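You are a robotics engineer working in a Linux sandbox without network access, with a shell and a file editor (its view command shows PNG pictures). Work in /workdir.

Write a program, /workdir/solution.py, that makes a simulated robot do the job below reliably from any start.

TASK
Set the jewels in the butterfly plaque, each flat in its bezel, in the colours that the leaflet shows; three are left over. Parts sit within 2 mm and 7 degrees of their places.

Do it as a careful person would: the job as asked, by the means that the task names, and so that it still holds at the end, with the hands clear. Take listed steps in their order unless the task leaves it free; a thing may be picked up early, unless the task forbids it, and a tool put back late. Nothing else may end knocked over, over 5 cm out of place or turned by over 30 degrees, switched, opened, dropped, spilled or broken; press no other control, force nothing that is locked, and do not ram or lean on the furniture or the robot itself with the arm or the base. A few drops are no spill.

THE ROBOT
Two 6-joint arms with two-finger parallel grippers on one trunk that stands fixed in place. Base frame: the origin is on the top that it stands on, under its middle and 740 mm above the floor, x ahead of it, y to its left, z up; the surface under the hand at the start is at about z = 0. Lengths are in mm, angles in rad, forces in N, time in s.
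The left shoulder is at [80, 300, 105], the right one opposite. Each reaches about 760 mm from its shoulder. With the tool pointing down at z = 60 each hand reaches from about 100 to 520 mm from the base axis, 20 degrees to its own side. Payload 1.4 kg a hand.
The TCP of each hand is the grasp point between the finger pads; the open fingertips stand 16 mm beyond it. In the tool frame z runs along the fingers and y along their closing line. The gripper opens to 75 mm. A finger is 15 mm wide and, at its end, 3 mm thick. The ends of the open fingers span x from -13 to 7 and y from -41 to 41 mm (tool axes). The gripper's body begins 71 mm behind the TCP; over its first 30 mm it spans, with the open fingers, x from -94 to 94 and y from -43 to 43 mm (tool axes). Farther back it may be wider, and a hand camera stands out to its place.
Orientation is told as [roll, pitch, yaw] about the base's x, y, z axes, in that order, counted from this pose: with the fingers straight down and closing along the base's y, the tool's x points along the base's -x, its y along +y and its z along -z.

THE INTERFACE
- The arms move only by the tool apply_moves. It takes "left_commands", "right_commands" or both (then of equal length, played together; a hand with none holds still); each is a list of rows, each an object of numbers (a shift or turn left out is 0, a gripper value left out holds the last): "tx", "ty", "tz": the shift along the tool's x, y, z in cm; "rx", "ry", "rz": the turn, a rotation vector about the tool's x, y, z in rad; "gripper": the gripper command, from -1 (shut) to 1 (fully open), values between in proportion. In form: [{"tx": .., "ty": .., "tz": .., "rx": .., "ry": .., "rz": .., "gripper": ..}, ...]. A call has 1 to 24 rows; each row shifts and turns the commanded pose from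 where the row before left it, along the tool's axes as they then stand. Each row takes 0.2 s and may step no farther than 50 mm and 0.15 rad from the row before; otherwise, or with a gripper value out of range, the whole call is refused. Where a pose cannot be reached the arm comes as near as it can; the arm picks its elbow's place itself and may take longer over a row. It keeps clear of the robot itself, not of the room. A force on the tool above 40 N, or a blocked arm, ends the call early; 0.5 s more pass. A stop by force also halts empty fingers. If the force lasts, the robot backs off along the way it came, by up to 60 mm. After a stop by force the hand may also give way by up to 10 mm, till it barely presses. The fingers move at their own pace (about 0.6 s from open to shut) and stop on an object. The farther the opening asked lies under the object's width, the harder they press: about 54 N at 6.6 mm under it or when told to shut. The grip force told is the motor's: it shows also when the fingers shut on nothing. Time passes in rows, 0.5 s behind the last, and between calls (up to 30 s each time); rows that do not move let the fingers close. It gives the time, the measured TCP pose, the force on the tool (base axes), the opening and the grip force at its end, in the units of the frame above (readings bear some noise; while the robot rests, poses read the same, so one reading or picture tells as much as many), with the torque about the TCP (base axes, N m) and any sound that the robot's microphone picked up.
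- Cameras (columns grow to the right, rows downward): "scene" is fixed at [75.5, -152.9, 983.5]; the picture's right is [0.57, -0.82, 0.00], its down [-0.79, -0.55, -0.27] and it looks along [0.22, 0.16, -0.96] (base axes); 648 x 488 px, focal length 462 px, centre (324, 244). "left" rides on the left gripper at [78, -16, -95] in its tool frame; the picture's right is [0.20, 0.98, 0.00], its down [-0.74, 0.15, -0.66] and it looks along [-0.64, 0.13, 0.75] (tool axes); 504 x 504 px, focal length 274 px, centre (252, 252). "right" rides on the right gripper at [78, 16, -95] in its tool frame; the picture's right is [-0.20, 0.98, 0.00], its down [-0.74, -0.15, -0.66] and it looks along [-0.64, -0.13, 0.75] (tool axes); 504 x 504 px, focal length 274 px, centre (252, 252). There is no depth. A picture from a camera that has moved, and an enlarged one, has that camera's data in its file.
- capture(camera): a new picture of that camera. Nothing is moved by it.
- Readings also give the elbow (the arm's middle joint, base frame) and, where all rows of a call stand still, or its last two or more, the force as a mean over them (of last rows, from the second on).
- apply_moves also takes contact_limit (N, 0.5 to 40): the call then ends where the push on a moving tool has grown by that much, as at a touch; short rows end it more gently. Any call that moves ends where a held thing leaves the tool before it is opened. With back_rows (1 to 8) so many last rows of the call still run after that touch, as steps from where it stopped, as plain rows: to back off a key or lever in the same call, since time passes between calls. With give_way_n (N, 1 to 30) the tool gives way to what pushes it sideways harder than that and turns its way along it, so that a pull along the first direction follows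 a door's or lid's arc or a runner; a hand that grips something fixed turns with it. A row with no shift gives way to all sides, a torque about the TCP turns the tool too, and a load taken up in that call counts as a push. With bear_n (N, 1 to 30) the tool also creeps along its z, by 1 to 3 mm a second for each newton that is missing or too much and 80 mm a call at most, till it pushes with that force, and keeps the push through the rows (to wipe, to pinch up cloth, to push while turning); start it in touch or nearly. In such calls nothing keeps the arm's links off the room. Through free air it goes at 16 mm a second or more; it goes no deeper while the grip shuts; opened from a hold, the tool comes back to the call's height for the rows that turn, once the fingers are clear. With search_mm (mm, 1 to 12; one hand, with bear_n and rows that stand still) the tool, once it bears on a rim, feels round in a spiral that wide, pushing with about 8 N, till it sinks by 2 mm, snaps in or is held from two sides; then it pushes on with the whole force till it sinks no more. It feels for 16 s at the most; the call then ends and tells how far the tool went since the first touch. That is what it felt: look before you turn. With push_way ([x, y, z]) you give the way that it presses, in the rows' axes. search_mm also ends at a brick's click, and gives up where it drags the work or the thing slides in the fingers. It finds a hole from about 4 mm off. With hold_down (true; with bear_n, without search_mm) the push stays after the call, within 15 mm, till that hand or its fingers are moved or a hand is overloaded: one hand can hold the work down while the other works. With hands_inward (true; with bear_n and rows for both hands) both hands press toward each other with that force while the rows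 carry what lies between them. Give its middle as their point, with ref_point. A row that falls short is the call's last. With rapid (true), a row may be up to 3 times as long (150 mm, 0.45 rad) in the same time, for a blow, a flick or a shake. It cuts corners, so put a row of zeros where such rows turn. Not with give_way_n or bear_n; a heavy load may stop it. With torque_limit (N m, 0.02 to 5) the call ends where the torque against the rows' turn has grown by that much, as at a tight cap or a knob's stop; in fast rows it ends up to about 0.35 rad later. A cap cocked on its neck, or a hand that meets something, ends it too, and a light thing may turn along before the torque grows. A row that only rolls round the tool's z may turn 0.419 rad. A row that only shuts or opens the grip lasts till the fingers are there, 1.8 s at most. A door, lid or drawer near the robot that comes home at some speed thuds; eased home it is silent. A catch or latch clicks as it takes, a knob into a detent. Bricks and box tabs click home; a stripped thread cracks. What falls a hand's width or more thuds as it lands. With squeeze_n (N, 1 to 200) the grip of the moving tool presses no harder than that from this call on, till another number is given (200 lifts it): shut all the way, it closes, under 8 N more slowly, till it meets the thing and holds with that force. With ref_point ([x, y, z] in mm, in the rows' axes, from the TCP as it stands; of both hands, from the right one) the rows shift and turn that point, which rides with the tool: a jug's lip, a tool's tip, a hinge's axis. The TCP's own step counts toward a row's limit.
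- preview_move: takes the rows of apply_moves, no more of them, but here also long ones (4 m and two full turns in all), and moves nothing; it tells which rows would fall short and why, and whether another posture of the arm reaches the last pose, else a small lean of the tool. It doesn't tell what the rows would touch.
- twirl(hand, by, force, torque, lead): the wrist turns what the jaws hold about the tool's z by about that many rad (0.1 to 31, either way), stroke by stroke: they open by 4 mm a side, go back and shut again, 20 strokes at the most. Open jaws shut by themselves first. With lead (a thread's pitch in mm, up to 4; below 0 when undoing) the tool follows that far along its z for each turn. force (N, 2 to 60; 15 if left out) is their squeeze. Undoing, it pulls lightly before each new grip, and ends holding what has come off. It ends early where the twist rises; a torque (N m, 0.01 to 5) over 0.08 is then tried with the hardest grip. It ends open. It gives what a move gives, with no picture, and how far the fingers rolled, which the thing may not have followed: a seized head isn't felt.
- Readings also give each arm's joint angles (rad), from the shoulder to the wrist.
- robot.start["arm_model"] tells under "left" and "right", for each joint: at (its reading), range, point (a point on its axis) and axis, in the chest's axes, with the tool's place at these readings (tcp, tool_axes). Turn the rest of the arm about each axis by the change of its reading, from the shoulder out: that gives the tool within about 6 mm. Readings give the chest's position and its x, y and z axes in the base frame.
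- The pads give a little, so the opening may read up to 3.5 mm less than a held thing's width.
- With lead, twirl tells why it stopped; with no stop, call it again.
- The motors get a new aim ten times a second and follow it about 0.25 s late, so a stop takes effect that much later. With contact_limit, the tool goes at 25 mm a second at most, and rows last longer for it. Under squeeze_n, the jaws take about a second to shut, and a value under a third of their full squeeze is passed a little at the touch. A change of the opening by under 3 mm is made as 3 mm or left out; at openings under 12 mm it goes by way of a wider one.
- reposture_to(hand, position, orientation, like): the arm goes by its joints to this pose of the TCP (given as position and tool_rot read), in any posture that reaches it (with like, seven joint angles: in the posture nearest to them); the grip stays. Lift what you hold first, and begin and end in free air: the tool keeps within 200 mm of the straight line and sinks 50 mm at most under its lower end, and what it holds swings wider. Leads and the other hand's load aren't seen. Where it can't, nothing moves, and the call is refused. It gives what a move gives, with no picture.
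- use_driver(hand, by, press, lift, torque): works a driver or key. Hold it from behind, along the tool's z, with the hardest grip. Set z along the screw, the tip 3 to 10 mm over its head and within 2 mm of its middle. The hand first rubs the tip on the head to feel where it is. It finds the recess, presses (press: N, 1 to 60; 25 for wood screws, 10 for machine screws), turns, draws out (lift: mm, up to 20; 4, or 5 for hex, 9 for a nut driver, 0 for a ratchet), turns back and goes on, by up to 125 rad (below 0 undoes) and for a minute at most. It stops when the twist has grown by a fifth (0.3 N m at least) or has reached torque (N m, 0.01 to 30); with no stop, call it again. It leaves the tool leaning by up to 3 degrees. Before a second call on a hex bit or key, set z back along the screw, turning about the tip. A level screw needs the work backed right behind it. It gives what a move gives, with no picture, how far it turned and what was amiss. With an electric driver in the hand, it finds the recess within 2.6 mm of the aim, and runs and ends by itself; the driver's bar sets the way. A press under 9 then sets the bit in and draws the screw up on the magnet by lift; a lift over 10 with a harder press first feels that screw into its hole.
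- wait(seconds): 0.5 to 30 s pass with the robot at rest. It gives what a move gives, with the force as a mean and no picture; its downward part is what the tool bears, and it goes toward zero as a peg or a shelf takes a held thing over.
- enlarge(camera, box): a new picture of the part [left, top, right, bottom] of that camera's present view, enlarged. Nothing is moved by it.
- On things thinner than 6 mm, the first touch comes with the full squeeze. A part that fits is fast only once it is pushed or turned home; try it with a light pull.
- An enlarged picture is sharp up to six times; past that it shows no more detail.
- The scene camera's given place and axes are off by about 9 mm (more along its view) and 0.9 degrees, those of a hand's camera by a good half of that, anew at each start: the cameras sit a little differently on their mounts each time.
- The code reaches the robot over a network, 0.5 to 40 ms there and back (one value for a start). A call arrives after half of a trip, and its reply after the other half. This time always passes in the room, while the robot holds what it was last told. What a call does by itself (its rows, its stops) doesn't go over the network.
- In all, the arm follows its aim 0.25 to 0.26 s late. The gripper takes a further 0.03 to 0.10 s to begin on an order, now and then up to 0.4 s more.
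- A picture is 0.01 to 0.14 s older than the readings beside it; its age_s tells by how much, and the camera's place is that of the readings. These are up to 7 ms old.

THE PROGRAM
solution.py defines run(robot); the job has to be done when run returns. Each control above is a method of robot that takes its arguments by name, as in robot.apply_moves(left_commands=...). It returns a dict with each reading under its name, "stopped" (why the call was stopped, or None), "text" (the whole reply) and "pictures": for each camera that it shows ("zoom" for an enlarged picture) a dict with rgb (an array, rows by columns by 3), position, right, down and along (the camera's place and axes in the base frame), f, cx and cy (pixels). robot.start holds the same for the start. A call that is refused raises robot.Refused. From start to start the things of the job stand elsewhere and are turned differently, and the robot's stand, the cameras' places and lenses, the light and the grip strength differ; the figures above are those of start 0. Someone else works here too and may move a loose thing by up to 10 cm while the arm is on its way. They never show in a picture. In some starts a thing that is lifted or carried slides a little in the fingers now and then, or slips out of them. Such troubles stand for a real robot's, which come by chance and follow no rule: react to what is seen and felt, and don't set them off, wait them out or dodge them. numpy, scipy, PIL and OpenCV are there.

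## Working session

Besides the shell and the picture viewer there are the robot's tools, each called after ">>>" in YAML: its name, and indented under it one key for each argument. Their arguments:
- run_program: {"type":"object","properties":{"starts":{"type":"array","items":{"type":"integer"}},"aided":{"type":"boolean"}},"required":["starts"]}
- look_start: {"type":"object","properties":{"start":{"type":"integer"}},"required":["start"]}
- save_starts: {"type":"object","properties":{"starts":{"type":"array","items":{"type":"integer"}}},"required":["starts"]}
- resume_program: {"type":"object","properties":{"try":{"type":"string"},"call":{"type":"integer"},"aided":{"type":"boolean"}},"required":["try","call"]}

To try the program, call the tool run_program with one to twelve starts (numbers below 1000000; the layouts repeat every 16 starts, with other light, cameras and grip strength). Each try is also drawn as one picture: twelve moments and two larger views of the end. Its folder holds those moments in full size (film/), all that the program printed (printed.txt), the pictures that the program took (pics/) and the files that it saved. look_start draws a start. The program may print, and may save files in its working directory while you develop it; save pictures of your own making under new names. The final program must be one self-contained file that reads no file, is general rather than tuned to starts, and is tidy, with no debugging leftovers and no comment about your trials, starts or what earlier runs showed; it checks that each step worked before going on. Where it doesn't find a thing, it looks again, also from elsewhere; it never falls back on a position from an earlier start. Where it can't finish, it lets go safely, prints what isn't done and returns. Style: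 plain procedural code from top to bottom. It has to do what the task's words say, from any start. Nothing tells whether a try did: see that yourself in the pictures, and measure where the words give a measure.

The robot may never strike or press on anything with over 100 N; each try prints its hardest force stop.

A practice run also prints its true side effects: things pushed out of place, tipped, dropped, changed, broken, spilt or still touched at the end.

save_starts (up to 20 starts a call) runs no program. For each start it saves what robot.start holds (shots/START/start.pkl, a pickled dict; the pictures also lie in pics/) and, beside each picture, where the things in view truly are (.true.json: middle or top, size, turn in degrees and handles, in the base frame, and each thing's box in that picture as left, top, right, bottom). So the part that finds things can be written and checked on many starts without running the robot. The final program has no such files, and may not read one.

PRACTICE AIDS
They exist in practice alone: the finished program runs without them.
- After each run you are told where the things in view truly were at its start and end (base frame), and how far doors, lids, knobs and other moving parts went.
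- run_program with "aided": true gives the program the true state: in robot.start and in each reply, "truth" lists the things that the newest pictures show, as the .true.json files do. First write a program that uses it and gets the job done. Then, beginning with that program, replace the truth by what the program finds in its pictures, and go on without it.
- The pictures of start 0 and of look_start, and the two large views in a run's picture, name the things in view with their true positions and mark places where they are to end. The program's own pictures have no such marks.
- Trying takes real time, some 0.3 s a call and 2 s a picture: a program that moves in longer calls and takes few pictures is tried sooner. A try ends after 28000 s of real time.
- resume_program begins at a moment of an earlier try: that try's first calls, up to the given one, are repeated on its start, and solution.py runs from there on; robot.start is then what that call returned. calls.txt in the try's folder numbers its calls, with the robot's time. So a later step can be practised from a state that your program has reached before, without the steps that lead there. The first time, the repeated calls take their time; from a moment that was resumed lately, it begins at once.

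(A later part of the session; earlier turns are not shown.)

```bash
cd /workdir; cat src/10_models.py src/20_pictures.py src/30_plaque.py
```

```text
"""Set the jewels in the butterfly plaque, in the colours and the order of the leaflet.

Lengths are in mm and angles in rad. Poses are 4 x 4 matrices. The world frame is the base
frame, levelled on the plaque.
"""
from contextlib import suppress
from itertools import combinations, permutations
from types import SimpleNamespace

import cv2
import numpy as np
from scipy import ndimage
from scipy.spatial import ConvexHull, cKDTree
from scipy.spatial.transform import Rotation


# ---------------------------------------------------------------- geometry

def rot_x(a):
    return np.array([[1, 0, 0], [0, np.cos(a), -np.sin(a)], [0, np.sin(a), np.cos(a)]])


def rot_y(a):
    return np.array([[np.cos(a), 0, np.sin(a)], [0, 1, 0], [-np.sin(a), 0, np.cos(a)]])


def rot_z(a):
    return np.array([[np.cos(a), -np.sin(a), 0], [np.sin(a), np.cos(a), 0], [0, 0, 1]])


def pose(position=(0, 0, 0), axes=np.eye(3)):
    T = np.eye(4)
    T[:3, :3], T[:3, 3] = axes, position
    return T


def flat_pose(x, y, z, yaw):
    return pose((x, y, z), rot_z(yaw))


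def inverse(T):
    return pose(-T[:3, :3].T @ T[:3, 3], T[:3, :3].T)


def from_vector(v):
    """Pose from a shift and a rotation vector."""
    return pose(v[:3], cv2.Rodrigues(np.array(v[3:6], float))[0])


def to_vector(T):
    return np.r_[T[:3, 3], Rotation.from_matrix(T[:3, :3]).as_rotvec()]


def carry(T, points):
    return np.asarray(points, float) @ T[:3, :3].T + T[:3, 3]


def raised(T, height):
    return pose((0, 0, height)) @ T


def yaw_of(T):
    return np.arctan2(T[1, 0] - T[0, 1], T[0, 0] + T[1, 1])


def tilt_of(T):
    return np.arccos(np.clip(T[2, 2], -1, 1))


def levelled(T, z):
    return flat_pose(T[0, 3], T[1, 3], z, yaw_of(T))


def apart(A, B):
    """Distance of two poses as seen from above."""
    return np.linalg.norm(A[:2, 3] - B[:2, 3])


def angle_between(A, B):
    return np.linalg.norm(to_vector(inverse(A) @ B)[3:])


def beyond_edge(T, half, places):
    """How far places lie outside a rectangle at the pose T; below 0 they lie inside."""
    return (abs(carry(inverse(T), places)[..., :2]) - half).max(-1)


def wrapped(angle, period=2 * np.pi):
    return (angle + period / 2) % period - period / 2


def unit(v):
    return v / (np.linalg.norm(v, axis=-1, keepdims=True) + 1e-12)


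def at_height(outline, z):
    return np.c_[outline, np.full(len(outline), float(z))]


def ring(T, radius, height=10.0):
    return carry(T, at_height(ellipse(8, radius, radius), height))


def points_along(lines, step):
    """Evenly spaced points of polylines, and their direction at each."""
    pairs = []
    for line in lines:
        run_up = np.r_[0, np.cumsum(np.linalg.norm(np.diff(line, axis=0), axis=1))]
        s = np.arange(step / 2, run_up[-1], step)
        pairs.append([np.stack([np.interp(s + d, run_up, c) for c in line.T], -1) for d in (-0.05, 0.05)])
    before, after = (np.vstack(part) for part in zip(*pairs))
    return (before + after) / 2, unit(after - before)


def closed(corners):
    return np.vstack([corners, corners[:1]])


def ellipse(corners, a, b):
    t = np.arange(corners) * 2 * np.pi / corners
    return np.c_[a * np.cos(t), b * np.sin(t)]


def mirrored(half):
    """Closes the upper half of an outline with its mirror image."""
    half = np.array(half, float)
    return np.vstack([half, (half * [1, -1])[half[:, 1] > 0][::-1]])


def widened(outline, by):
    normal = unit((np.roll(outline, -1, 0) - outline)[:, ::-1] * [1, -1])
    before = np.roll(normal, 1, 0)
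    return outline + by * (normal + before) / (1 + (normal * before).sum(1))[:, None]


# ---------------------------------------------------------------- the kit

JEWEL_RINGS = [(0, 0.93), (0.8, 1), (5.8, 1), (11.8, 1), (14.5, 0.82), (16.1, 0.5)]  # height and scale
FOOT_HEIGHT = 5.8  # up to here a jewel is grey
JEWEL_MIDDLE = pose((0, 0, 8))
TIPPED = 0.5  # a jewel that leans more has to be set upright first


def make_solid(outline, rings, crown_x):
    """The corners of a faceted body, points on its edges with the faces' normals there, and patches of its faces."""
    n, top = len(outline), len(rings) - 1
    corners = np.vstack([at_height((outline - [crown_x, 0]) * s + [crown_x, 0], z) for z, s in rings])
    faces = [list(range(n))[::-1], list(range(top * n, top * n + n))]
    faces += [[k * n + i, k * n + (i + 1) % n, k * n + n + (i + 1) % n, k * n + n + i]
              for k in range(top) for i in range(n)]
    a, b, c = (corners[[face[k] for face in faces]] for k in range(3))
    normals, edges, patches = unit(np.cross(b - a, c - b)), {}, []
    for index, face in enumerate(faces):
        middle = corners[face].mean(0)
        for a, b in zip(face, face[1:] + face[:1]):
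            edges.setdefault((min(a, b), max(a, b)), []).append(index)
            area = np.cross(corners[a] - middle, corners[b] - middle) / 2
            patches.append([(corners[a] + corners[b] + middle) / 3, area])
    points, ways, beside = [], [], []
    for (a, b), pair in edges.items():
        count = max(1, round(np.linalg.norm(corners[b] - corners[a]) / 2))
        points += [corners[a] + (corners[b] - corners[a]) * (k + 0.5) / count for k in range(count)]
        ways += [unit(corners[b] - corners[a])] * count
        beside += [pair] * count
    patch_points, patch_areas = np.moveaxis(np.array(patches), 1, 0)
    return SimpleNamespace(corners=corners, edge_points=np.array(points), edge_ways=np.array(ways),
                           edge_normals=normals[np.array(beside)], patch_points=patch_points, patch_areas=patch_areas)


def make_shape(name, outline, folds, grips, grip_x=0.0, crown_x=0.0):
    """A kind of jewel: whole, and its coloured top. grips lists (yaw of the hand, width) across parallel sides."""
    return SimpleNamespace(
        name=name, outline=outline, folds=folds, middle=np.r_[(outline.min(0) + outline.max(0)) / 2, 0],
        grip_x=grip_x, grips=[(np.radians(yaw), width) for yaw, width in grips],
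        whole=make_solid(outline, JEWEL_RINGS, crown_x), top=make_solid(outline, JEWEL_RINGS[2:], crown_x))


SHAPES = {shape.name: shape for shape in [
    make_shape("round", ellipse(16, 10.5, 10.5), 16, [(11.25, 20.6)]),
    make_shape("hexagon", ellipse(6, 12.5, 12.5), 6, [(0, 21.6)]),
    make_shape("oval", ellipse(14, 16, 11), 2, [(0, 21.4)]),
    make_shape("square", mirrored([(9.5, 7.5), (7.5, 9.5), (-7.5, 9.5), (-9.5, 7.5)]), 4, [(0, 19)]),
    make_shape("oblong", mirrored([(13.5, 5), (9.5, 9), (-9.5, 9), (-13.5, 5)]), 2, [(0, 18), (90, 27)]),
    make_shape("marquise", mirrored([(20.1, 0), (12.55, 6.05), (4.55, 8.5), (-4.55, 8.5), (-12.55, 6.05), (-20.1, 0)]),
               2, [(0, 17)]),
    make_shape("teardrop", mirrored([(25.6, 0), (14.7, 8.5), (2.3, 13.5), (-5.1, 13.5), (-11.4, 9.8), (-15, 3.55)]),
               1, [(0, 27), (180, 27)], grip_x=-1.0, crown_x=3.5)]}

TRAY_FLOOR, TRAY_RIM, TRAY_HALF = 4.0, 9.0, np.array([145.0, 82.5])
TRAY_GRID = np.array([(x, y, 0.0) for x in (-99, -33, 33, 99) for y in (-34, 34)])  # where the jewels are laid out
PLAQUE_TOP, PLAQUE_HALF, BEZEL_HEIGHT = 20.0, np.array([135.0, 100.0]), 4.0

# The plaque's frame lies on its face, with y toward the head. Its bezels, in the order of the leaflet:
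BEZELS = [("marquise", 0, -42, 90), ("oblong", 0, 8, 90), ("round", 0, 46, 90),
          ("hexagon", -100, 20, 165), ("hexagon", 100, 20, 15), ("round", -92, 66, 0), ("round", 92, 66, 0),
          ("teardrop", -53, 32, -32), ("teardrop", 53, 32, 212),
          ("square", -81, -62, 220), ("square", 81, -62, -40), ("oval", -44, -32, 220), ("oval", 44, -32, -40)]
SEATS = [flat_pose(x, y, 0, np.radians(yaw)) for _, x, y, yaw in BEZELS]

# The lines printed on its right half; the left half mirrors them.
UPPER_WING = [(13.2, 23.0), (28.6, 54.9), (29.9, 57.0), (31.6, 58.8), (34.1, 60.5), (80.3, 89.3), (84.5, 91.0),
              (88.1, 91.4), (90.1, 91.2), (109.3, 87.6), (112.0, 86.5), (114.1, 85.1), (116.1, 83.0), (118.0, 80.1),
              (119.2, 76.8), (125.5, 25.3), (125.4, 21.8), (124.9, 19.4), (124.0, 17.1), (114.2, 2.3), (111.5, -0.7),
              (107.9, -2.9), (105.0, -3.6), (103.0, -3.8), (24.7, -2.1), (22.7, -1.7), (19.0, 0.0), (16.7, 1.8),
              (14.4, 4.5)]
LOWER_WING = [(17.1, -12.0), (19.7, -9.7), (21.4, -8.7), (24.2, -7.6), (27.3, -7.2), (65.7, -9.6), (68.6, -10.4),
              (72.1, -12.3), (100.0, -40.8), (101.3, -42.4), (102.5, -44.6), (103.3, -47.0), (103.8, -49.9),
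              (102.6, -70.8), (101.4, -75.6), (99.4, -79.0), (96.5, -81.5), (94.3, -82.7), (91.1, -83.8),
              (70.0, -87.3), (65.5, -86.6), (61.1, -84.1), (27.3, -58.4), (25.5, -56.9), (23.8, -54.4),
              (23.0, -52.7), (14.1, -24.6), (13.6, -21.1), (13.9, -18.2), (15.4, -14.4), (17.1, -12.0)]
FEELER = [(3.5, 61.8), (4.6, 66.1), (6.6, 70.1), (8.8, 73.5), (11.7, 76.9), (15.7, 80.7), (19.5, 83.9), (24.4, 87.5)]
BORDER = [(0, 94.2), (123.8, 94.2), (125.9, 93.8), (127.7, 92.6), (128.9, 90.8), (129.25, 88.8), (129.25, -88.9),
          (128.9, -90.9), (127.7, -92.7), (125.9, -93.9), (123.8, -94.3), (0, -94.3)]
PLAQUE_CORNERS = at_height(PLAQUE_HALF * [(1, 1), (-1, 1), (-1, -1), (1, -1)], 0)


def rims(outside, height):
    return [closed(carry(seat, at_height(widened(SHAPES[bezel[0]].outline, outside), height)))
            for bezel, seat in zip(BEZELS, SEATS)]


PRINTED = [at_height(np.array(line) * [side, 1], 0)
           for line in (UPPER_WING, LOWER_WING, FEELER, BORDER) for side in (1, -1)]
LINE_POINTS, LINE_WAYS = points_along(PRINTED, 2.0)
RIM_POINTS = points_along(rims(2.0, 2.0), 5.0)[0]
PLAQUE_EDGES = points_along(PRINTED + rims(0.6, 0) + rims(2, BEZEL_HEIGHT) + rims(3.6, 0)
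                            + [closed(PLAQUE_CORNERS - [0, 0, depth]) for depth in (0, PLAQUE_TOP)], 1.0)


# ---------------------------------------------------------------- pictures

def project(picture, points):
    """Pixels of points that are given in the camera's frame."""
    depth = np.maximum(points[..., 2:], 1.0)
    return points[..., :2] / depth * picture["f"] + [picture["cx"] - 0.5, picture["cy"] - 0.5]


def ray_of(picture, pixels):
    flat = (np.asarray(pixels, float) - [picture["cx"] - 0.5, picture["cy"] - 0.5]) / picture["f"]
    return np.concatenate([flat, np.ones_like(flat[..., :1])], -1)


def on_level(picture, camera, pixels, z):
    """Where the rays through pixels meet the height z."""
    rays = ray_of(picture, pixels) @ camera[:3, :3].T
    return camera[:3, 3] + rays * (z - camera[2, 3]) / np.minimum(rays[..., 2:], -1e-3)


def size_of(picture):
    return np.array(picture["rgb"].shape[1::-1])


def in_picture(picture, pixels, border=0):
    return ((pixels >= border) & (pixels <= size_of(picture) - 1 - border)).all(-1)


def nearest_pixels(picture, pixels):
    """The rows and the columns of the picture that lie nearest to pixels."""
    pixels = np.clip(pixels.round().astype(int), 0, size_of(picture) - 1)
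    return pixels[..., 1], pixels[..., 0]


def sample(image, pixels):
    if image.ndim == 3:
        return np.stack([sample(channel, pixels) for channel in np.moveaxis(image, 2, 0)], -1)
    return ndimage.map_coordinates(image, [pixels[..., 1], pixels[..., 0]], order=1, mode="nearest")


def blurred(image, sigma):
    return cv2.GaussianBlur(image.astype(np.float32), (0, 0), sigma)


def disc(size):
    return cv2.getStructuringElement(cv2.MORPH_ELLIPSE, (int(size) | 1, int(size) | 1))


def peaks(image, spacing, count):
    """The highest pixels of an image that lie apart, with their values."""
    rows, columns = np.indices(image.shape)
    for _ in range(count):
        row, column = np.unravel_index(image.argmax(), image.shape)
        yield np.array([column, row]), image[row, column]
        image = image * (np.hypot(rows - row, columns - column) > spacing)


def with_colours(picture, sample_picture):
    """Adds the colours as complex numbers: the angle is the hue, the size the saturation.

    The colour cast is taken from a wide picture of the same camera, most of which is grey."""
    grey = blurred(sample_picture["rgb"], 2).reshape(-1, 3)[::7] + 2
    grey = grey[(grey.max(1) < 240) & (grey.mean(1) > 30)]
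    rgb = blurred(picture["rgb"], 0.8) / np.median(grey / grey.mean(1, keepdims=True), 0)
    return dict(picture, colours=2 * rgb @ np.exp(2j * np.pi / 3 * np.arange(3)) / (rgb.sum(-1) + 15))


def take_picture(robot, camera, around=None, least=84):
    """The whole view of a camera, or the part of it that holds some of its pixels."""
    wide = robot.start["pictures"][camera]
    if around is None:
        return with_colours(robot.capture(camera=camera)["pictures"][camera], wide)
    size = size_of(wide)
    low, high = np.min(around, 0), np.max(around, 0)
    half = size / 2 * np.clip(max(np.maximum(high - low, least) / size), 1 / 6, 1)
    middle = np.clip((low + high) / 2, half, size - half)
    box = [int(round(v)) for v in (*(middle - half), *(middle + half))]
    return with_colours(robot.enlarge(camera=camera, box=box)["pictures"]["zoom"], wide)


def picture_of(robot, camera, points, least=84):
    """An enlarged picture of points that are given in the camera's frame."""
    return take_picture(robot, camera, project(robot.start["pictures"][camera], np.array(points)), least)


def behind_fingers(fingers, points):
    """Which points, given in the camera's frame, are hidden by the fingers."""
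    hidden = np.zeros(len(points), bool)
    for part in fingers:
        planes = ConvexHull(part).equations
        slope, room = points @ planes[:, :3].T, 0.5 - planes[:, 3]
        reach = room / np.where(abs(slope) < 1e-9, 1e-9, slope)
        hidden |= np.where(slope < 0, reach, 0).max(1) < np.minimum(np.where(slope >= 0, reach, 1).min(1), 1)
    return hidden


def search_pose(score, spread, first=3000, rounds=(1, 0.45, 0.2, 0.1, 0.05)):
    """Random search, from coarse to fine, for the small motion with the best score(motions, coarseness)."""
    random, best = np.random.default_rng(0), np.zeros((1, 6))
    for coarseness in rounds:
        count = first if coarseness == rounds[0] else first // 3
        motions = best[random.integers(len(best), size=count)] + random.normal(size=(count, 6)) * spread * coarseness
        motions[:len(best)] = best
        best = motions[np.argsort(-score(motions, coarseness))[:25]]
    return from_vector(best[0])


def moved_points(motions, points):
    turns = Rotation.from_rotvec(motions[:, 3:]).as_matrix()
    return np.einsum("nij,pj->npi", turns, points, optimize=True) + motions[:, None, :3]


def fit_pose(picture, X, points, pixels, normals, weights, tolerance, prior, spread):
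    """Moves the pose X (in the camera's frame) till points of the thing fall on the lines found for them.

    Returns the pose and the remaining errors in pixels."""
    for _ in range(4):
        seen = carry(X, points)
        errors = ((project(picture, seen) - pixels) * normals).sum(1)
        slope = np.c_[normals, -(normals * seen[:, :2]).sum(1) / seen[:, 2]] * picture["f"] / seen[:, 2:] @ X[:3, :3]
        jacobian = np.c_[slope, np.cross(points, slope)]
        weighted = jacobian.T * weights / (1 + (errors / tolerance) ** 2) ** 2
        information = weighted @ jacobian + np.diag(spread ** -2.0)
        gradient = weighted @ errors + to_vector(inverse(prior) @ X) / spread ** 2
        X = X @ from_vector(-np.linalg.solve(information, gradient))
    return X, errors


# ---------------------------------------------------------------- seeing the plaque

def plaque_corners(margin=0):
    return PLAQUE_CORNERS + margin * np.sign(PLAQUE_CORNERS)


def blue_level(picture):
    """Gold rims and printed lines are dark in the blue channel."""
    return np.log(blurred(picture["rgb"][..., 2], 0.6) + 8)


def guess_plaque(picture, camera, place):
    """Rough pose of the plaque, if it lies within some 200 mm of a place."""
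    cell, half = 2.5, 70
    x, y = np.meshgrid(place[0] + np.arange(-350, 350, cell), place[1] + np.arange(-390, 390, cell))
    pixels = project(picture, carry(inverse(camera), np.stack([x, y, np.full_like(x, PLAQUE_TOP)], -1)))
    top, shown = sample(blurred(picture["rgb"], 0.5), pixels) + 10, in_picture(picture, pixels)
    top[~shown] = np.median(top[shown], 0)
    brightness = np.log(top.mean(-1))
    pinkness = np.clip(np.log(top[..., 0] * top[..., 2] / top[..., 1] ** 2), -0.3, 0.3)
    pinkness *= brightness > np.median(brightness)
    lines = np.minimum(cv2.morphologyEx(np.log(top[..., 2]), cv2.MORPH_BLACKHAT, disc(5)), 0.4)
    views = [blurred(view, 1.0) for view in (brightness, pinkness, lines)]
    best = (-np.inf, None)
    for yaw in np.radians(np.arange(0, 360, 4)):
        def cells(points):
            return (np.array(points)[:, :2] @ rot_z(yaw)[:2, :2].T / cell + half).round().astype(np.int32)
        drawn = np.zeros((3, 2 * half + 1, 2 * half + 1), np.float32)
        cv2.fillPoly(drawn[0], [cells(plaque_corners())], 1)
        for side in (1, -1):
            cv2.fillPoly(drawn[1], [cells(np.array(UPPER_WING) * [side, 1])], 1)
            cv2.fillPoly(drawn[1], [cells(np.array(LOWER_WING) * [side, 1])], -1)
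        drawn[2][tuple(cells(LINE_POINTS).T[::-1])] = 0.5
        drawn[2][tuple(cells(RIM_POINTS).T[::-1])] = 2
        match = sum(cv2.matchTemplate(view, blurred(part, 1.0), cv2.TM_CCOEFF_NORMED)
                    for view, part in zip(views, drawn))
        row, column = np.unravel_index(match.argmax(), match.shape)
        if match.max() > best[0]:
            best = (match.max(), flat_pose(x[0, column + half], y[row + half, 0], PLAQUE_TOP, yaw))
    return best[1]


def catch_plaque(picture, X, spread):
    """Brings a pose of the plaque, which is off by about spread, near to what the picture shows."""
    pivot = pose(on_level(picture, inverse(X), size_of(picture) * [0.5, 0.35], 0).clip(-100, 100))
    scale = picture["f"] / np.linalg.norm((X @ pivot)[:3, 3])
    rgb = blurred(picture["rgb"], 1.0)
    marks = cv2.morphologyEx(blue_level(picture), cv2.MORPH_BLACKHAT, disc(8 * scale + 2)) > 0.25
    marks &= rgb[..., 0] > 1.15 * rgb[..., 2]
    distance = cv2.distanceTransform((~marks).astype(np.uint8), cv2.DIST_L2, 3) / scale
    points = np.vstack([LINE_POINTS[::3], RIM_POINTS]) - pivot[:3, 3]

    def score(motions, coarseness):
        pixels = project(picture, carry(X @ pivot, moved_points(motions, points))).round().astype(int)
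        inside = in_picture(picture, pixels)
        gap = distance[pixels[..., 1] * inside, pixels[..., 0] * inside] / (1.5 + 0.7 * spread[0] * coarseness)
        return (inside * np.maximum(0.55 - gap, -0.15)).sum(1)

    return X @ pivot @ search_pose(score, np.array(spread)) @ inverse(pivot)


def track_plaque(picture, X, fingers):
    """Fits the printed lines. Returns the plaque's pose in the camera's frame, or None if they do not fit."""
    level, prior = blue_level(picture), X
    for reach in (3.0, 2.0, 1.2, 0.8):
        seen = carry(X, LINE_POINTS)
        pixels = project(picture, seen)
        use = in_picture(picture, pixels, 4) & (seen[:, 2] > 30) & ~behind_fingers(fingers, seen)
        if use.sum() < 40:
            return None
        points, ways, pixels = LINE_POINTS[use], LINE_WAYS[use], pixels[use]
        normals = unit(project(picture, carry(X, points + ways)) - pixels)[:, ::-1] * [1, -1]
        across = project(picture, carry(X, points + ways[:, [1, 0, 2]] * [1, -1, 0])) - pixels
        scale = abs((across * normals).sum(1))
        width = np.maximum(1.1 * scale, 2.0)[:, None]
        offsets = np.linspace(-1, 1, 49) * (reach + 0.6) * width
        left, inner_left, inner_right, right = (
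            sample(level, pixels[:, None] + normals[:, None] * (offsets + k * width)[..., None])
            for k in (-1, -0.2, 0.2, 1))
        line, beside = (inner_left + inner_right) / 2, np.minimum(left, right)
        peak = np.where(abs(offsets) <= reach * width, beside - line, -1).argmax(1)[:, None]
        line_peak, beside_peak, offset_peak = (np.take_along_axis(a, peak, 1) for a in (line, beside, offsets))
        ink = np.maximum((np.exp(line_peak) + np.exp(beside_peak)) / 2 - np.exp(line), 0)
        ink *= abs(offsets - offset_peak) < width
        found = (beside_peak - line_peak)[:, 0] > 0.1
        pixels = pixels + normals * ((ink * offsets).sum(1) / (ink.sum(1) + 1e-9))[:, None]
        X, errors = fit_pose(picture, X, points, pixels, normals, found * 2.0, reach * np.median(width) / 2.5,
                             prior, np.r_[50, 50, 50, 0.1, 0.1, 0.3])
    matched = found & (abs(errors) < 0.3 * width[:, 0])
    telling = scale ** 2 * (abs(points[:, :2]) < PLAQUE_HALF - 7).all(1)  # the border also fits the wrong way round
    return X if matched.sum() >= 100 and telling @ matched > 0.55 * telling.sum() else None
```

```bash
cd /workdir; cat src/40_jewels.py src/50_arms.py
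```

```text
# ---------------------------------------------------------------- seeing jewels

def hue_gap(a, b):
    return abs(wrapped(a - b))


def likeness(picture, hue):
    """From 0 to 1: how much each pixel has the colour of a jewel."""
    turned = picture["colours"] * np.exp(-1j * hue)
    return np.clip((turned.real - 1.5 * abs(turned.imag) - 0.08) / 0.17, 0, 1)


def coloured_blobs(picture, least_width, saturation=0.2):
    """Compact patches of one strong colour, each with its hue, middle and convex outline in pixels."""
    colours = picture["colours"]
    mask = (abs(colours) > saturation) & (picture["rgb"].max(-1) > 14)
    for axis in (0, 1):
        mask &= abs(np.angle(colours * np.roll(colours, 1, axis).conj())) < 0.3
    mask = cv2.morphologyEx(mask.astype(np.uint8), cv2.MORPH_OPEN, disc(max(least_width, 3)))
    labels, blobs = ndimage.label(mask)[0], []
    for label, box in enumerate(ndimage.find_objects(labels), 1):
        inside = labels[box] == label
        pixels = (np.argwhere(inside) + [box[0].start, box[1].start])[:, ::-1].astype(np.float32)
        outline = cv2.convexHull(pixels)[:, 0]
        if len(pixels) > 0.6 * cv2.contourArea(outline) > 0:
            hue = np.angle(colours[box][inside].mean())
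            blobs.append(SimpleNamespace(hue=hue, middle=pixels.mean(0), outline=outline))
    return blobs


def jewel_spots(picture, camera):
    """Blobs on the table that are about as large as a jewel."""
    middle = on_level(picture, camera, size_of(picture) * [0.5, 0.4], TRAY_FLOOR)
    spots = []
    for blob in coloured_blobs(picture, 4.5 * picture["f"] / np.linalg.norm(middle - camera[:3, 3])):
        blob.place = on_level(picture, camera, blob.middle, TRAY_FLOOR + 11)
        area = cv2.contourArea(on_level(picture, camera, blob.outline, TRAY_FLOOR + 11)[:, :2].astype(np.float32))
        if 70 < area < 1800 and 60 < blob.place[0] < 600 and abs(blob.place[1]) < 660:
            spots.append(blob)
    return spots


def match_outline(picture, camera, blob, shape, floor):
    """The level pose of a shape that explains a blob best. Returns the misfit in mm, the shape and the pose."""
    ways = ellipse(32, 1, 1)
    basis = np.c_[ways, np.ones(len(ways))]
    place = on_level(picture, camera, blob.middle, floor + 10)
    scale = picture["f"] / carry(inverse(camera), place)[2]
    yaws = np.arange(0, 2 * np.pi / shape.folds, 0.06)
    corners = np.array([carry(flat_pose(*place[:2], floor, yaw), shape.top.corners) for yaw in yaws])
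    gaps = (blob.outline @ ways.T).max(0) - (project(picture, carry(inverse(camera), corners)) @ ways.T).max(1)
    shifts = np.linalg.lstsq(basis, gaps.T, rcond=None)[0].T
    misfits = np.hypot((gaps - shifts @ basis.T).std(1), 0.3 * (shifts[:, 2] + 0.7)) / scale
    k = misfits.argmin()
    x, y, _ = on_level(picture, camera, blob.middle + shifts[k, :2], floor + 10)
    return misfits[k], shape, flat_pose(x, y, floor, yaws[k])


def jewel_edges(picture, solid, X, fingers):
    """Points on the visible edges, their pixels, the outward normals there, and which lie on the outline."""
    facing = (solid.edge_normals * unit(inverse(X)[:3, 3] - solid.edge_points)[:, None]).sum(-1)
    seen = carry(X, solid.edge_points)
    pixels = project(picture, seen)
    use = (facing.max(1) > 0.1) & (abs(facing).min(1) > 0.06)
    use &= in_picture(picture, pixels, 3) & ~behind_fingers(fingers, seen)
    points, pixels = solid.edge_points[use], pixels[use]
    normals = unit(project(picture, carry(X, points + solid.edge_ways[use])) - pixels)[:, ::-1] * [1, -1]
    outward = ((pixels - project(picture, carry(X, [0, 0, 10]))) * normals).sum(1)
    return points, pixels, normals * np.where(outward < 0, -1, 1)[:, None], facing[use].min(1) < 0


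def find_edges(picture):
    """Sharp edges as complex numbers of size 1, whose angle is twice that of their normal."""
    level = np.sqrt(blurred(picture["rgb"], 1.1) + 4)
    across, down = (cv2.Sobel(level, cv2.CV_32F, *order) * 100 for order in ((1, 0), (0, 1)))
    noise = np.median(np.hypot(across, down).max(-1))
    weak, strong = 2.5 * noise + 15, 4.5 * noise + 30
    edges = cv2.Canny(across.astype(np.int16), down.astype(np.int16), weak, strong, L2gradient=True) > 0
    return edges * np.exp(1j * np.angle(((across + 1j * down) ** 2).sum(-1)))


def edge_distances(picture):
    """For each of twelve directions, how many pixels away the next edge of about that direction is."""
    edges = find_edges(picture)
    masks = [(edges * np.exp(-1j * k * np.pi / 6)).real < 0.8 for k in range(12)]
    return np.array([cv2.distanceTransform(mask.astype(np.uint8), cv2.DIST_L2, 3) for mask in masks])


def catch_jewel(picture, solid, hue, X, spread, fingers):
    """Brings a pose of a jewel, which is off by about spread, near to the edges and the colour in the picture."""
    pivot, scale = pose((0, 0, 10)), picture["f"] / X[2, 3]
    points, _, normals, outline = jewel_edges(picture, solid, X, fingers)
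    if outline.sum() < 5:
        return X
    ways = np.round(np.arctan2(normals[:, 1], normals[:, 0]) * 12 / np.pi).astype(int) % 12
    distances, like = edge_distances(picture) / scale, likeness(picture, hue)

    def score(motions, coarseness):
        pixels = project(picture, carry(X @ pivot, moved_points(motions, points - pivot[:3, 3])))
        rows, columns = nearest_pixels(picture, pixels)
        beyond = nearest_pixels(picture, pixels[:, outline] + normals[outline] * 1.5 * scale)
        edges = np.maximum(1 - distances[ways, rows, columns] / (0.35 + 1.6 * coarseness), 0).mean(1)
        colour = like[rows, columns].mean(1) - like[beyond].mean(1)
        return edges + (0.15 + 0.5 * coarseness) * colour - 0.004 * ((motions / spread) ** 2).sum(1)

    return X @ pivot @ search_pose(score, spread, 2400, (1, 0.5, 0.25, 0.12, 0.06)) @ inverse(pivot)


def track_jewel(picture, solid, hue, X, spread, fingers):
    """Fits a jewel's facets from a pose X in the camera's frame. Returns the pose and how well it fits, from 0 to 1."""
    prior, scale, rgb = X, picture["f"] / X[2, 3], blurred(picture["rgb"], 0.8)
    for reach in (0.8, 0.6, 0.4, 0.3):
        points, pixels, normals, _ = jewel_edges(picture, solid, X, fingers)
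        if len(points) < 25:
            return 0.0, prior
        offsets = np.arange(-reach * scale - 2, reach * scale + 2.01, 0.5)
        across, along = pixels[:, None] + normals[:, None] * offsets[:, None], normals[:, None, ::-1] * [1, -1]
        profile = sum(sample(rgb, across + k * scale * along) for k in (-0.35, 0, 0.35)) / 3
        change = np.linalg.norm(profile[:, 3:] - profile[:, :-3], axis=-1)
        peak = change[:, 1:-1].argmax(1)[:, None]
        before, top, after = (np.take_along_axis(change, peak + k, 1)[:, 0] for k in range(3))
        shift = offsets[peak[:, 0]] + 1.25 + 0.25 * (after - before) / np.maximum(2 * top - before - after, 1e-6)
        strength = np.clip(top / (3 + 0.08 * profile.max(-1).mean(1)) - 0.5, 0, 1) * (top >= np.maximum(before, after))
        X, errors = fit_pose(picture, X, points, pixels + normals * (shift * (strength > 0))[:, None], normals,
                             strength * (6 / scale) ** 2, max(reach * scale / 2, 0.7), prior, spread)
    coloured = points[:, 2] > FOOT_HEIGHT - 0.1
    colour = sample(likeness(picture, hue), pixels[coloured]).sum() + 0.1 * (~coloured).sum()
    colour /= 0.25 * coloured.sum() + 0.1
    return np.mean(strength * np.exp(-(errors / (0.3 + 0.07 * scale)) ** 2)) * min(colour, 1), X


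def find_jewel(picture, solid, hue, X, spread, fingers):
    """The best fit of a jewel that lies within about spread of X, in the camera's frame."""
    tries = [track_jewel(picture, solid, hue, X, spread, fingers)]
    for factor in (1, 0.5, 1.5, 1):
        start = catch_jewel(picture, solid, hue, tries[-1][1] if len(tries) > 3 else X, spread * factor, fingers)
        tries.append(track_jewel(picture, solid, hue, start, spread, fingers))
        tries.sort(key=lambda fit: fit[0])
        if tries[-1][0] > 0.45:
            break
    return tries[-1]


def tumble_score(picture, solid, hue, X):
    """Rates motions of a jewel about its middle, which lies at X in the camera's frame with z upward.

    It goes by edges and by colour, and by how low the jewel would rest."""
    scale, eye = picture["f"] / X[2, 3], unit(inverse(X)[:3, 3])
    distances, like = edge_distances(picture) / scale, likeness(picture, hue)
    from_middle = np.linalg.norm(np.indices(like.shape).T - project(picture, X[:3, 3])[::-1], axis=-1).T
    coloured_area = like[from_middle < 16 * scale].sum() / scale ** 2
    e = np.random.default_rng(0).permutation(len(solid.edge_points))[:130]  # a sample of the edges
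    p = np.random.default_rng(0).permutation(len(solid.patch_points))[:130]  # and of the patches
    share = len(solid.patch_points) / len(p)
    sharp = (np.prod(solid.edge_normals[e], 1).sum(1) < 0.8) | (abs(solid.edge_points[e, 2] - FOOT_HEIGHT) < 0.1)
    coloured = solid.patch_points[p, 2] > FOOT_HEIGHT

    def pixels_of(motions, points):
        return project(picture, carry(X, moved_points(motions, points - JEWEL_MIDDLE[:3, 3])))

    def score(motions, coarseness):
        toward = Rotation.from_rotvec(-motions[:, 3:]).apply(eye)
        facing = np.einsum("nk,psk->snp", toward, solid.edge_normals[e], optimize=True)
        weights = (facing.max(0) > 0.1) * np.where(sharp | (facing.min(0) < 0), 1, 0.3)
        pixels = pixels_of(motions, solid.edge_points[e])
        along = pixels_of(motions, solid.edge_points[e] + solid.edge_ways[e]) - pixels
        ways = np.round(np.arctan2(along[..., 0], -along[..., 1]) * 12 / np.pi).astype(int) % 12
        rows, columns = nearest_pixels(picture, pixels)
        nearness = np.maximum(1 - distances[ways, rows, columns] / (0.4 + 2.5 * coarseness), 0)
        edges = (weights * nearness).sum(1) / weights.sum(1)
        areas = np.maximum(toward @ solid.patch_areas[p].T, 0) * share
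        shown = areas * like[nearest_pixels(picture, pixels_of(motions, solid.patch_points[p]))]
        colour = (shown @ np.where(coloured, 2, -1)) / (areas @ coloured + coloured_area + 40)
        height = -moved_points(motions * [0, 0, 0, 1, 1, 1], solid.corners - JEWEL_MIDDLE[:3, 3])[..., 2].min(1)
        return edges + (0.3 + 0.4 * coarseness) * colour - 0.07 * np.clip(height - 13.5, 0, 2.5)

    return score


def find_tumbled(picture, solid, hue, X, fingers):
    """The best fit of a jewel that lies any way up, with its middle near X in the camera's frame."""
    random, eye, score = np.random.default_rng(0), unit(inverse(X)[:3, 3]), tumble_score(picture, solid, hue, X)
    shifts = random.normal(size=(16000, 3)) * 5
    motions = np.c_[shifts - eye * shifts[:, 2:] / eye[2], Rotation.random(len(shifts), random_state=0).as_rotvec()]
    motions = motions[np.argsort(-np.concatenate([score(part, 1) for part in np.array_split(motions, 8)]))]
    for keep, coarseness in ((400, 0.8), (200, 0.6), (100, 0.45), (60, 0.3), (30, 0.2), (16, 0.1)):
        changes = random.normal(size=(keep, 3600 // keep, 6)) * np.r_[3.5, 3.5, 0, 0.3, 0.3, 0.3] * coarseness
        changes[:, 0] = 0
        tries = motions[:keep, None] + changes
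        scores = score(tries.reshape(-1, 6), coarseness).reshape(keep, -1)
        motions = tries[np.arange(keep), scores.argmax(1)][np.argsort(-scores.max(1))]
    starts = [X @ from_vector(motion) @ inverse(JEWEL_MIDDLE) for motion in motions]
    fits = [track_jewel(picture, solid, hue, start, np.r_[3, 3, 3, 0.2, 0.2, 0.2], fingers) for start in starts]
    ratings = score(np.array([to_vector(inverse(X) @ fit[1] @ JEWEL_MIDDLE) for fit in fits]), 0.1)
    return max((((rating + fit) / 2, found) for rating, (fit, found) in zip(ratings, fits)), key=lambda fit: fit[0])


def odd_pixels(picture, scale, plaque, bodies, count):
    """Pixels where edges of many directions lie together, other than those of the plaque and of known convex bodies.

    The plaque's pose and the bodies' corners are given in the camera's frame."""
    edges, known = find_edges(picture), np.zeros(picture["rgb"].shape[:2], np.uint8)
    for body in bodies:
        if body[:, 2].max() > 30:
            cv2.fillConvexPoly(known, cv2.convexHull(project(picture, body).clip(-1e4, 1e4).astype(np.int32)), 1)
    edges[cv2.dilate(known, disc(9 * scale)) > 0] = 0
    pixels, beyond = (project(picture, carry(plaque, PLAQUE_EDGES[0] + k * PLAQUE_EDGES[1])) for k in (0, 1))
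    normals = -(unit(beyond - pixels) @ [1, 1j]) ** 2
    rows, columns = np.nonzero(edges)
    gaps = cKDTree(np.c_[pixels / 3.5 / scale, normals.real, normals.imag]).query(
        np.c_[np.c_[columns, rows] / 3.5 / scale, edges[rows, columns].real, edges[rows, columns].imag])[0]
    edges[rows[gaps < 1], columns[gaps < 1]] = 0
    size, real, imaginary = (blurred(part, 11 * scale) for part in (abs(edges), edges.real, edges.imag))
    oddness = (size - np.hypot(real, imaginary)) * scale
    pixels = np.argwhere(edges)[:, ::-1]
    for pixel, height in peaks(oddness - 2 * blurred(oddness, 25 * scale), 28 * scale, count):
        near = pixels[np.linalg.norm(pixels - pixel, axis=1) < 27 * scale]
        if height > 0.01 and len(near):
            yield near.mean(0)


# ---------------------------------------------------------------- the arms
# A hand's frame lies between its fingertips, with z up the fingers and y along their closing line.
# The joints are: turn, shoulder, elbow, wrist pitch, wrist roll, hand turn.

SHOULDERS = {"left": np.array([60.0, 300.0, 105.0]), "right": np.array([60.0, -300.0, 105.0])}
UPPER_ARM, FOREARM, WRIST, FINGERTIPS = 264.0, np.array([245.0, 0.0, 60.0]), 74.0, np.array([-41.5, 0.0, -182.3])
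JOINT_LOW = np.array([-2.58, -1.536, -1.535, -3.106, -1.536, -2.059])
JOINT_HIGH = np.array([2.58, 2.059, 1.483, -0.035, 1.536, 2.059])
ELBOW_STRETCHED = -1.0  # beyond this, a few millimetres more are out of reach
JOINT_FRICTION = np.array([5.0, 8.0, 8.0, 5.0, 5.5, 6.0]) / 1000  # how far a sliding joint trails its command
JOINT_GIVE = np.array([4.0, 2.0, 2.0, 4.0, 3.0, 2.5]) / 1000  # the motion over which that builds up
TCP = pose((-2.5, 0, 16), np.diag([-1.0, 1.0, -1.0]))
CAMERA_MOUNTS = {side: pose((-80.5, -16 * sign, 111), rot_z(np.pi / 2 + 0.2043 * sign) @ rot_x(2.425))
                 for side, sign in (("left", 1), ("right", -1))}
FINGER_SECTIONS = [(0, -5, 5, 3), (22, -7, 15, 6.5), (62, -12, 32, 22)]  # height, from x, to x, thickness
MAX_OPENING = 75.0
CAMERA_POINT, BODY_POINT, WRIST_POINT = (-80.5, 0, 111), (0, 0, 87), (41.5, 0, 200)
CAMERA_CLEAR = 100.0  # of the arm's foot

# What the readings don't tell: the pose of the arm's foot, offsets and sag of its joints, the camera's seat.
MODEL_SPREAD = np.r_[[35, 35, 6, 0.025, 0.025, 0.08],
                     [0.001, 0.015, 0.015, 0.06, 0.05, 0.06], [0.01] * 6,
                     [5, 5, 5, 0.01, 0.01, 0.01]]


class Setback(Exception):
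    """A step did not work; the job goes on from a fresh look."""


def forward(q):
    turn = rot_z(q[0])
    pitch = turn @ rot_y(q[1] + q[2] + q[3])
    wrist = turn @ ([20, 0, 0] + rot_y(q[1])[:, 2] * UPPER_ARM + rot_y(q[1] + q[2]) @ FOREARM) - pitch[:, 2] * WRIST
    axes = pitch @ rot_x(q[4]) @ rot_z(q[5])
    return pose(wrist + axes @ FINGERTIPS, axes)


def backward(T):
    """Joints for a pose of the hand; they are not finite where it lies out of reach."""
    wrist = T[:3, 3] - T[:3, :3] @ FINGERTIPS
    turn = np.arctan2(wrist[1], wrist[0])
    axes = rot_z(-turn) @ T[:3, :3]
    pitch = np.arctan2(axes[0, 2], axes[2, 2])
    out, up = np.hypot(*wrist[:2]) - 20 + WRIST * np.sin(pitch), wrist[2] + WRIST * np.cos(pitch)
    forearm = np.linalg.norm(FOREARM)
    cosine = (out ** 2 + up ** 2 - UPPER_ARM ** 2 - forearm ** 2) / (2 * UPPER_ARM * forearm)
    bend = np.arccos(cosine) if abs(cosine) < 1 else np.nan
    shoulder = np.arctan2(out, up) - np.arctan2(forearm * np.sin(bend), UPPER_ARM + forearm * np.cos(bend))
    elbow = bend - np.arctan2(FOREARM[0], FOREARM[2])
    roll, hand_turn = -np.arcsin(axes[1, 2]), np.arctan2(axes[1, 0], axes[1, 1])
    return np.array([turn, shoulder, elbow, pitch - shoulder - elbow, roll, hand_turn])


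def joint_margin(q):
    return np.minimum(q - JOINT_LOW, JOINT_HIGH - q).min() if np.isfinite(q).all() else -1.0


def read_hand(reply, side):
    axes = Rotation.from_euler("xyz", reply[side + "_tool_rot"]).as_matrix() @ TCP[:3, :3]
    return pose(reply[side + "_position"], axes) @ inverse(TCP)


def read_joints(reply, side):
    return backward(pose(-SHOULDERS[side]) @ read_hand(reply, side))


def make_arm(robot, side):
    joints = read_joints(robot.start, side)
    return SimpleNamespace(
        robot=robot, side=side, outward=np.sign(SHOULDERS[side][1]), joints=joints, command=joints, droop=np.zeros(6),
        opening=robot.start[side + "_width"], force=0.0, held=None, parked=False, blocked=False)


def joint_errors(model, q):
    return model[6:12] + model[12:18] * [q[0], np.sin(q[1]), np.cos(q[1] + q[2]), np.sin(q[1:4].sum()), q[4], q[5]]


def foot_of(arm, model):
    return pose(SHOULDERS[arm.side]) @ from_vector(model[:6])


def hand_of(arm, model=None):
    model = arm.model if model is None else model
    return foot_of(arm, model) @ forward(arm.joints + joint_errors(model, arm.joints))


def mount_of(arm, model=None):
    return CAMERA_MOUNTS[arm.side] @ from_vector((arm.model if model is None else model)[18:])


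def camera_of(arm):
    return hand_of(arm) @ mount_of(arm)


def joints_for(arm, hand):
    true = backward(inverse(foot_of(arm, arm.model)) @ hand)
    return true - joint_errors(arm.model, true - joint_errors(arm.model, true))


def fingers_of(arm):
    """The fingers and the gripper's body as convex parts in the camera's frame."""
    sections = [[[(x, side * (arm.opening / 2 + y), height) for x in (near, far) for y in (0, thickness)]
                 for height, near, far, thickness in FINGER_SECTIONS] for side in (1, -1)]
    parts = [finger[k] + finger[k + 1] for finger in sections for k in range(len(finger) - 1)]
    body = [(x, y, z) for x in (-14, 40) for y in (-62, 62) for z in (62, 110)]
    return [carry(inverse(mount_of(arm)), part) for part in parts + [body]]


def learn(arm, misfit, noise):
    """Updates the arm's model by an observation, unless it is too surprising. The true model has no misfit."""
    model, doubt, steps = arm.model, arm.doubt, MODEL_SPREAD * 1e-4
    for _ in range(2):
        now = misfit(model)
        slopes = np.array([misfit(model + step) - now for step in np.diag(steps)]).T / steps
        weight = np.linalg.inv(slopes @ doubt @ slopes.T + np.diag(noise ** 2))
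        surprise = now + slopes @ (arm.model - model)
        model = arm.model - doubt @ slopes.T @ weight @ surprise
    if surprise @ weight @ surprise > 45:
        return False
    arm.model, arm.doubt = model, doubt - doubt @ slopes.T @ weight @ slopes @ doubt
    arm.doubt[:18, :18] += np.diag((0.01 * MODEL_SPREAD[:18]) ** 2)
    return True


def rows_between(a, b):
    """Rows that lead the tool from one joint command to another."""
    step = to_vector(inverse(forward(a) @ TCP) @ forward(b) @ TCP)
    if np.linalg.norm(step[:3]) > 48 or np.linalg.norm(step[3:]) > 0.145:
        return rows_between(a, (a + b) / 2) + rows_between((a + b) / 2, b)
    return [dict(zip(("tx", "ty", "tz", "rx", "ry", "rz"), (step / [10, 10, 10, 1, 1, 1]).tolist()))]


def send(arm, rows, **options):
    """Plays rows and takes the readings. A stop leaves the command where the arm stands."""
    for first in range(0, len(rows), 24):
        try:
            reply = arm.robot.apply_moves(**{arm.side + "_commands": rows[first:first + 24]}, **options)
        except arm.robot.Refused as refusal:
            arm.command = arm.joints
            raise Setback(f"the {arm.side} arm refused a move: {refusal}")
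        arm.joints, arm.opening = read_joints(reply, arm.side), reply[arm.side + "_width"]
        arm.force = np.linalg.norm(reply[arm.side + "_wrist_force"])
        if reply["stopped"] or "out of reach" in reply["text"]:
            arm.command, arm.blocked = arm.joints, not reply["stopped"]
            raise Setback(f"the {arm.side} arm stopped: {reply['stopped'] or 'out of reach'}")


def from_foot(hand, point):
    """How far a point of the hand lies from the arm's first axis. The hand's pose is told from the shoulder."""
    return np.linalg.norm(carry(hand, point)[:2])


def joint_path(start, goal, step):
    """Joints from start to goal: the height changes evenly, the camera clears the foot, and the end is gentle."""
    a, b = forward(start), forward(goal)
    turns = abs(goal - start)
    length = max(np.linalg.norm(b[:3, 3] - a[:3, 3]), 200 * turns.max(), 250 * (turns[0] + turns[5]))
    count = int(length / step) + 1
    shares = np.r_[np.arange(1, count) / count, [1 - 0.25 / count] * int(length > 8), 1]
    path, clear = [], min(CAMERA_CLEAR, from_foot(a, CAMERA_POINT), from_foot(b, CAMERA_POINT))
    for share in shares:
        q = start + (goal - start) * share
        hand = forward(q)
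        hand[2, 3] = a[2, 3] + (b[2, 3] - a[2, 3]) * share
        hand[:2, 3] += unit(hand[:2, 3]) * 1.3 * max(clear - from_foot(hand, CAMERA_POINT), 0)
        path.append(backward(hand) if joint_margin(backward(hand)) > 0.03 else q)
    return path


def dragged(drag, before, q):
    """How far friction holds the joints back once they have moved. The shoulder rubs harder when it leans out."""
    friction = JOINT_FRICTION * [1, 1 + max(np.sin(q[1]), 0), 1, 1, 1, 1]
    drag = np.clip(drag, -friction, friction)
    return drag + (np.sign(q - before) * friction - drag) * (1 - np.exp(-abs(q - before) / JOINT_GIVE))


def move(arm, hand, step=30.0, touching=False):
    """Moves the hand to a pose. The commands lead by what friction and weight hold each joint back.

    A free move also measures the weight's share; a hand that is touching something cannot."""
    goal = joints_for(arm, hand)
    if joint_margin(goal) < 0.02:
        raise Setback(f"the {arm.side} arm cannot reach the place")
    path = [arm.joints] + joint_path(arm.joints, goal, step)
    commands, drag = [arm.command], arm.command - arm.joints - arm.droop
    for before, q in zip(path, path[1:]):
        drag = dragged(drag, before, q)
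        commands.append(np.clip(q + arm.droop + drag, JOINT_LOW + 0.005, JOINT_HIGH - 0.005))
    arm.command, arm.parked = commands[-1], False
    send(arm, [row for a, b in zip(commands, commands[1:]) for row in rows_between(a, b)])
    if not touching:
        lag = arm.command - arm.joints - arm.droop
        surprise = lag - dragged(lag, path[max(len(path) - 3, 0)], arm.joints)
        arm.droop = arm.droop + surprise * np.clip(abs(surprise).max() / 0.04, 0.25, 0.8)


def settle(arm, hand, within=1.5, step=30.0):
    """Moves till the readings show the hand near a pose. It does not push on where something is in the way."""
    droop, errors = arm.droop, []
    for attempt in range(5):
        move(arm, hand, step)
        errors.append(hand_of(arm)[:3, 3] - hand[:3, 3])
        if np.linalg.norm(errors[-1]) < within + 0.25 * attempt:
            break
        stuck = attempt == 4 and np.linalg.norm(np.ptp(errors, axis=0)) < 3 and np.linalg.norm(errors[-1]) > 3.5
        if stuck or attempt > 0 and arm.force > 7:
            arm.droop = droop
            raise Setback(f"something is in the {arm.side} hand's way")


def set_fingers(arm, opening, **options):
    send(arm, [{"gripper": float(np.clip(2 * opening / MAX_OPENING - 1, -1, 1))}, {}], **options)
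```

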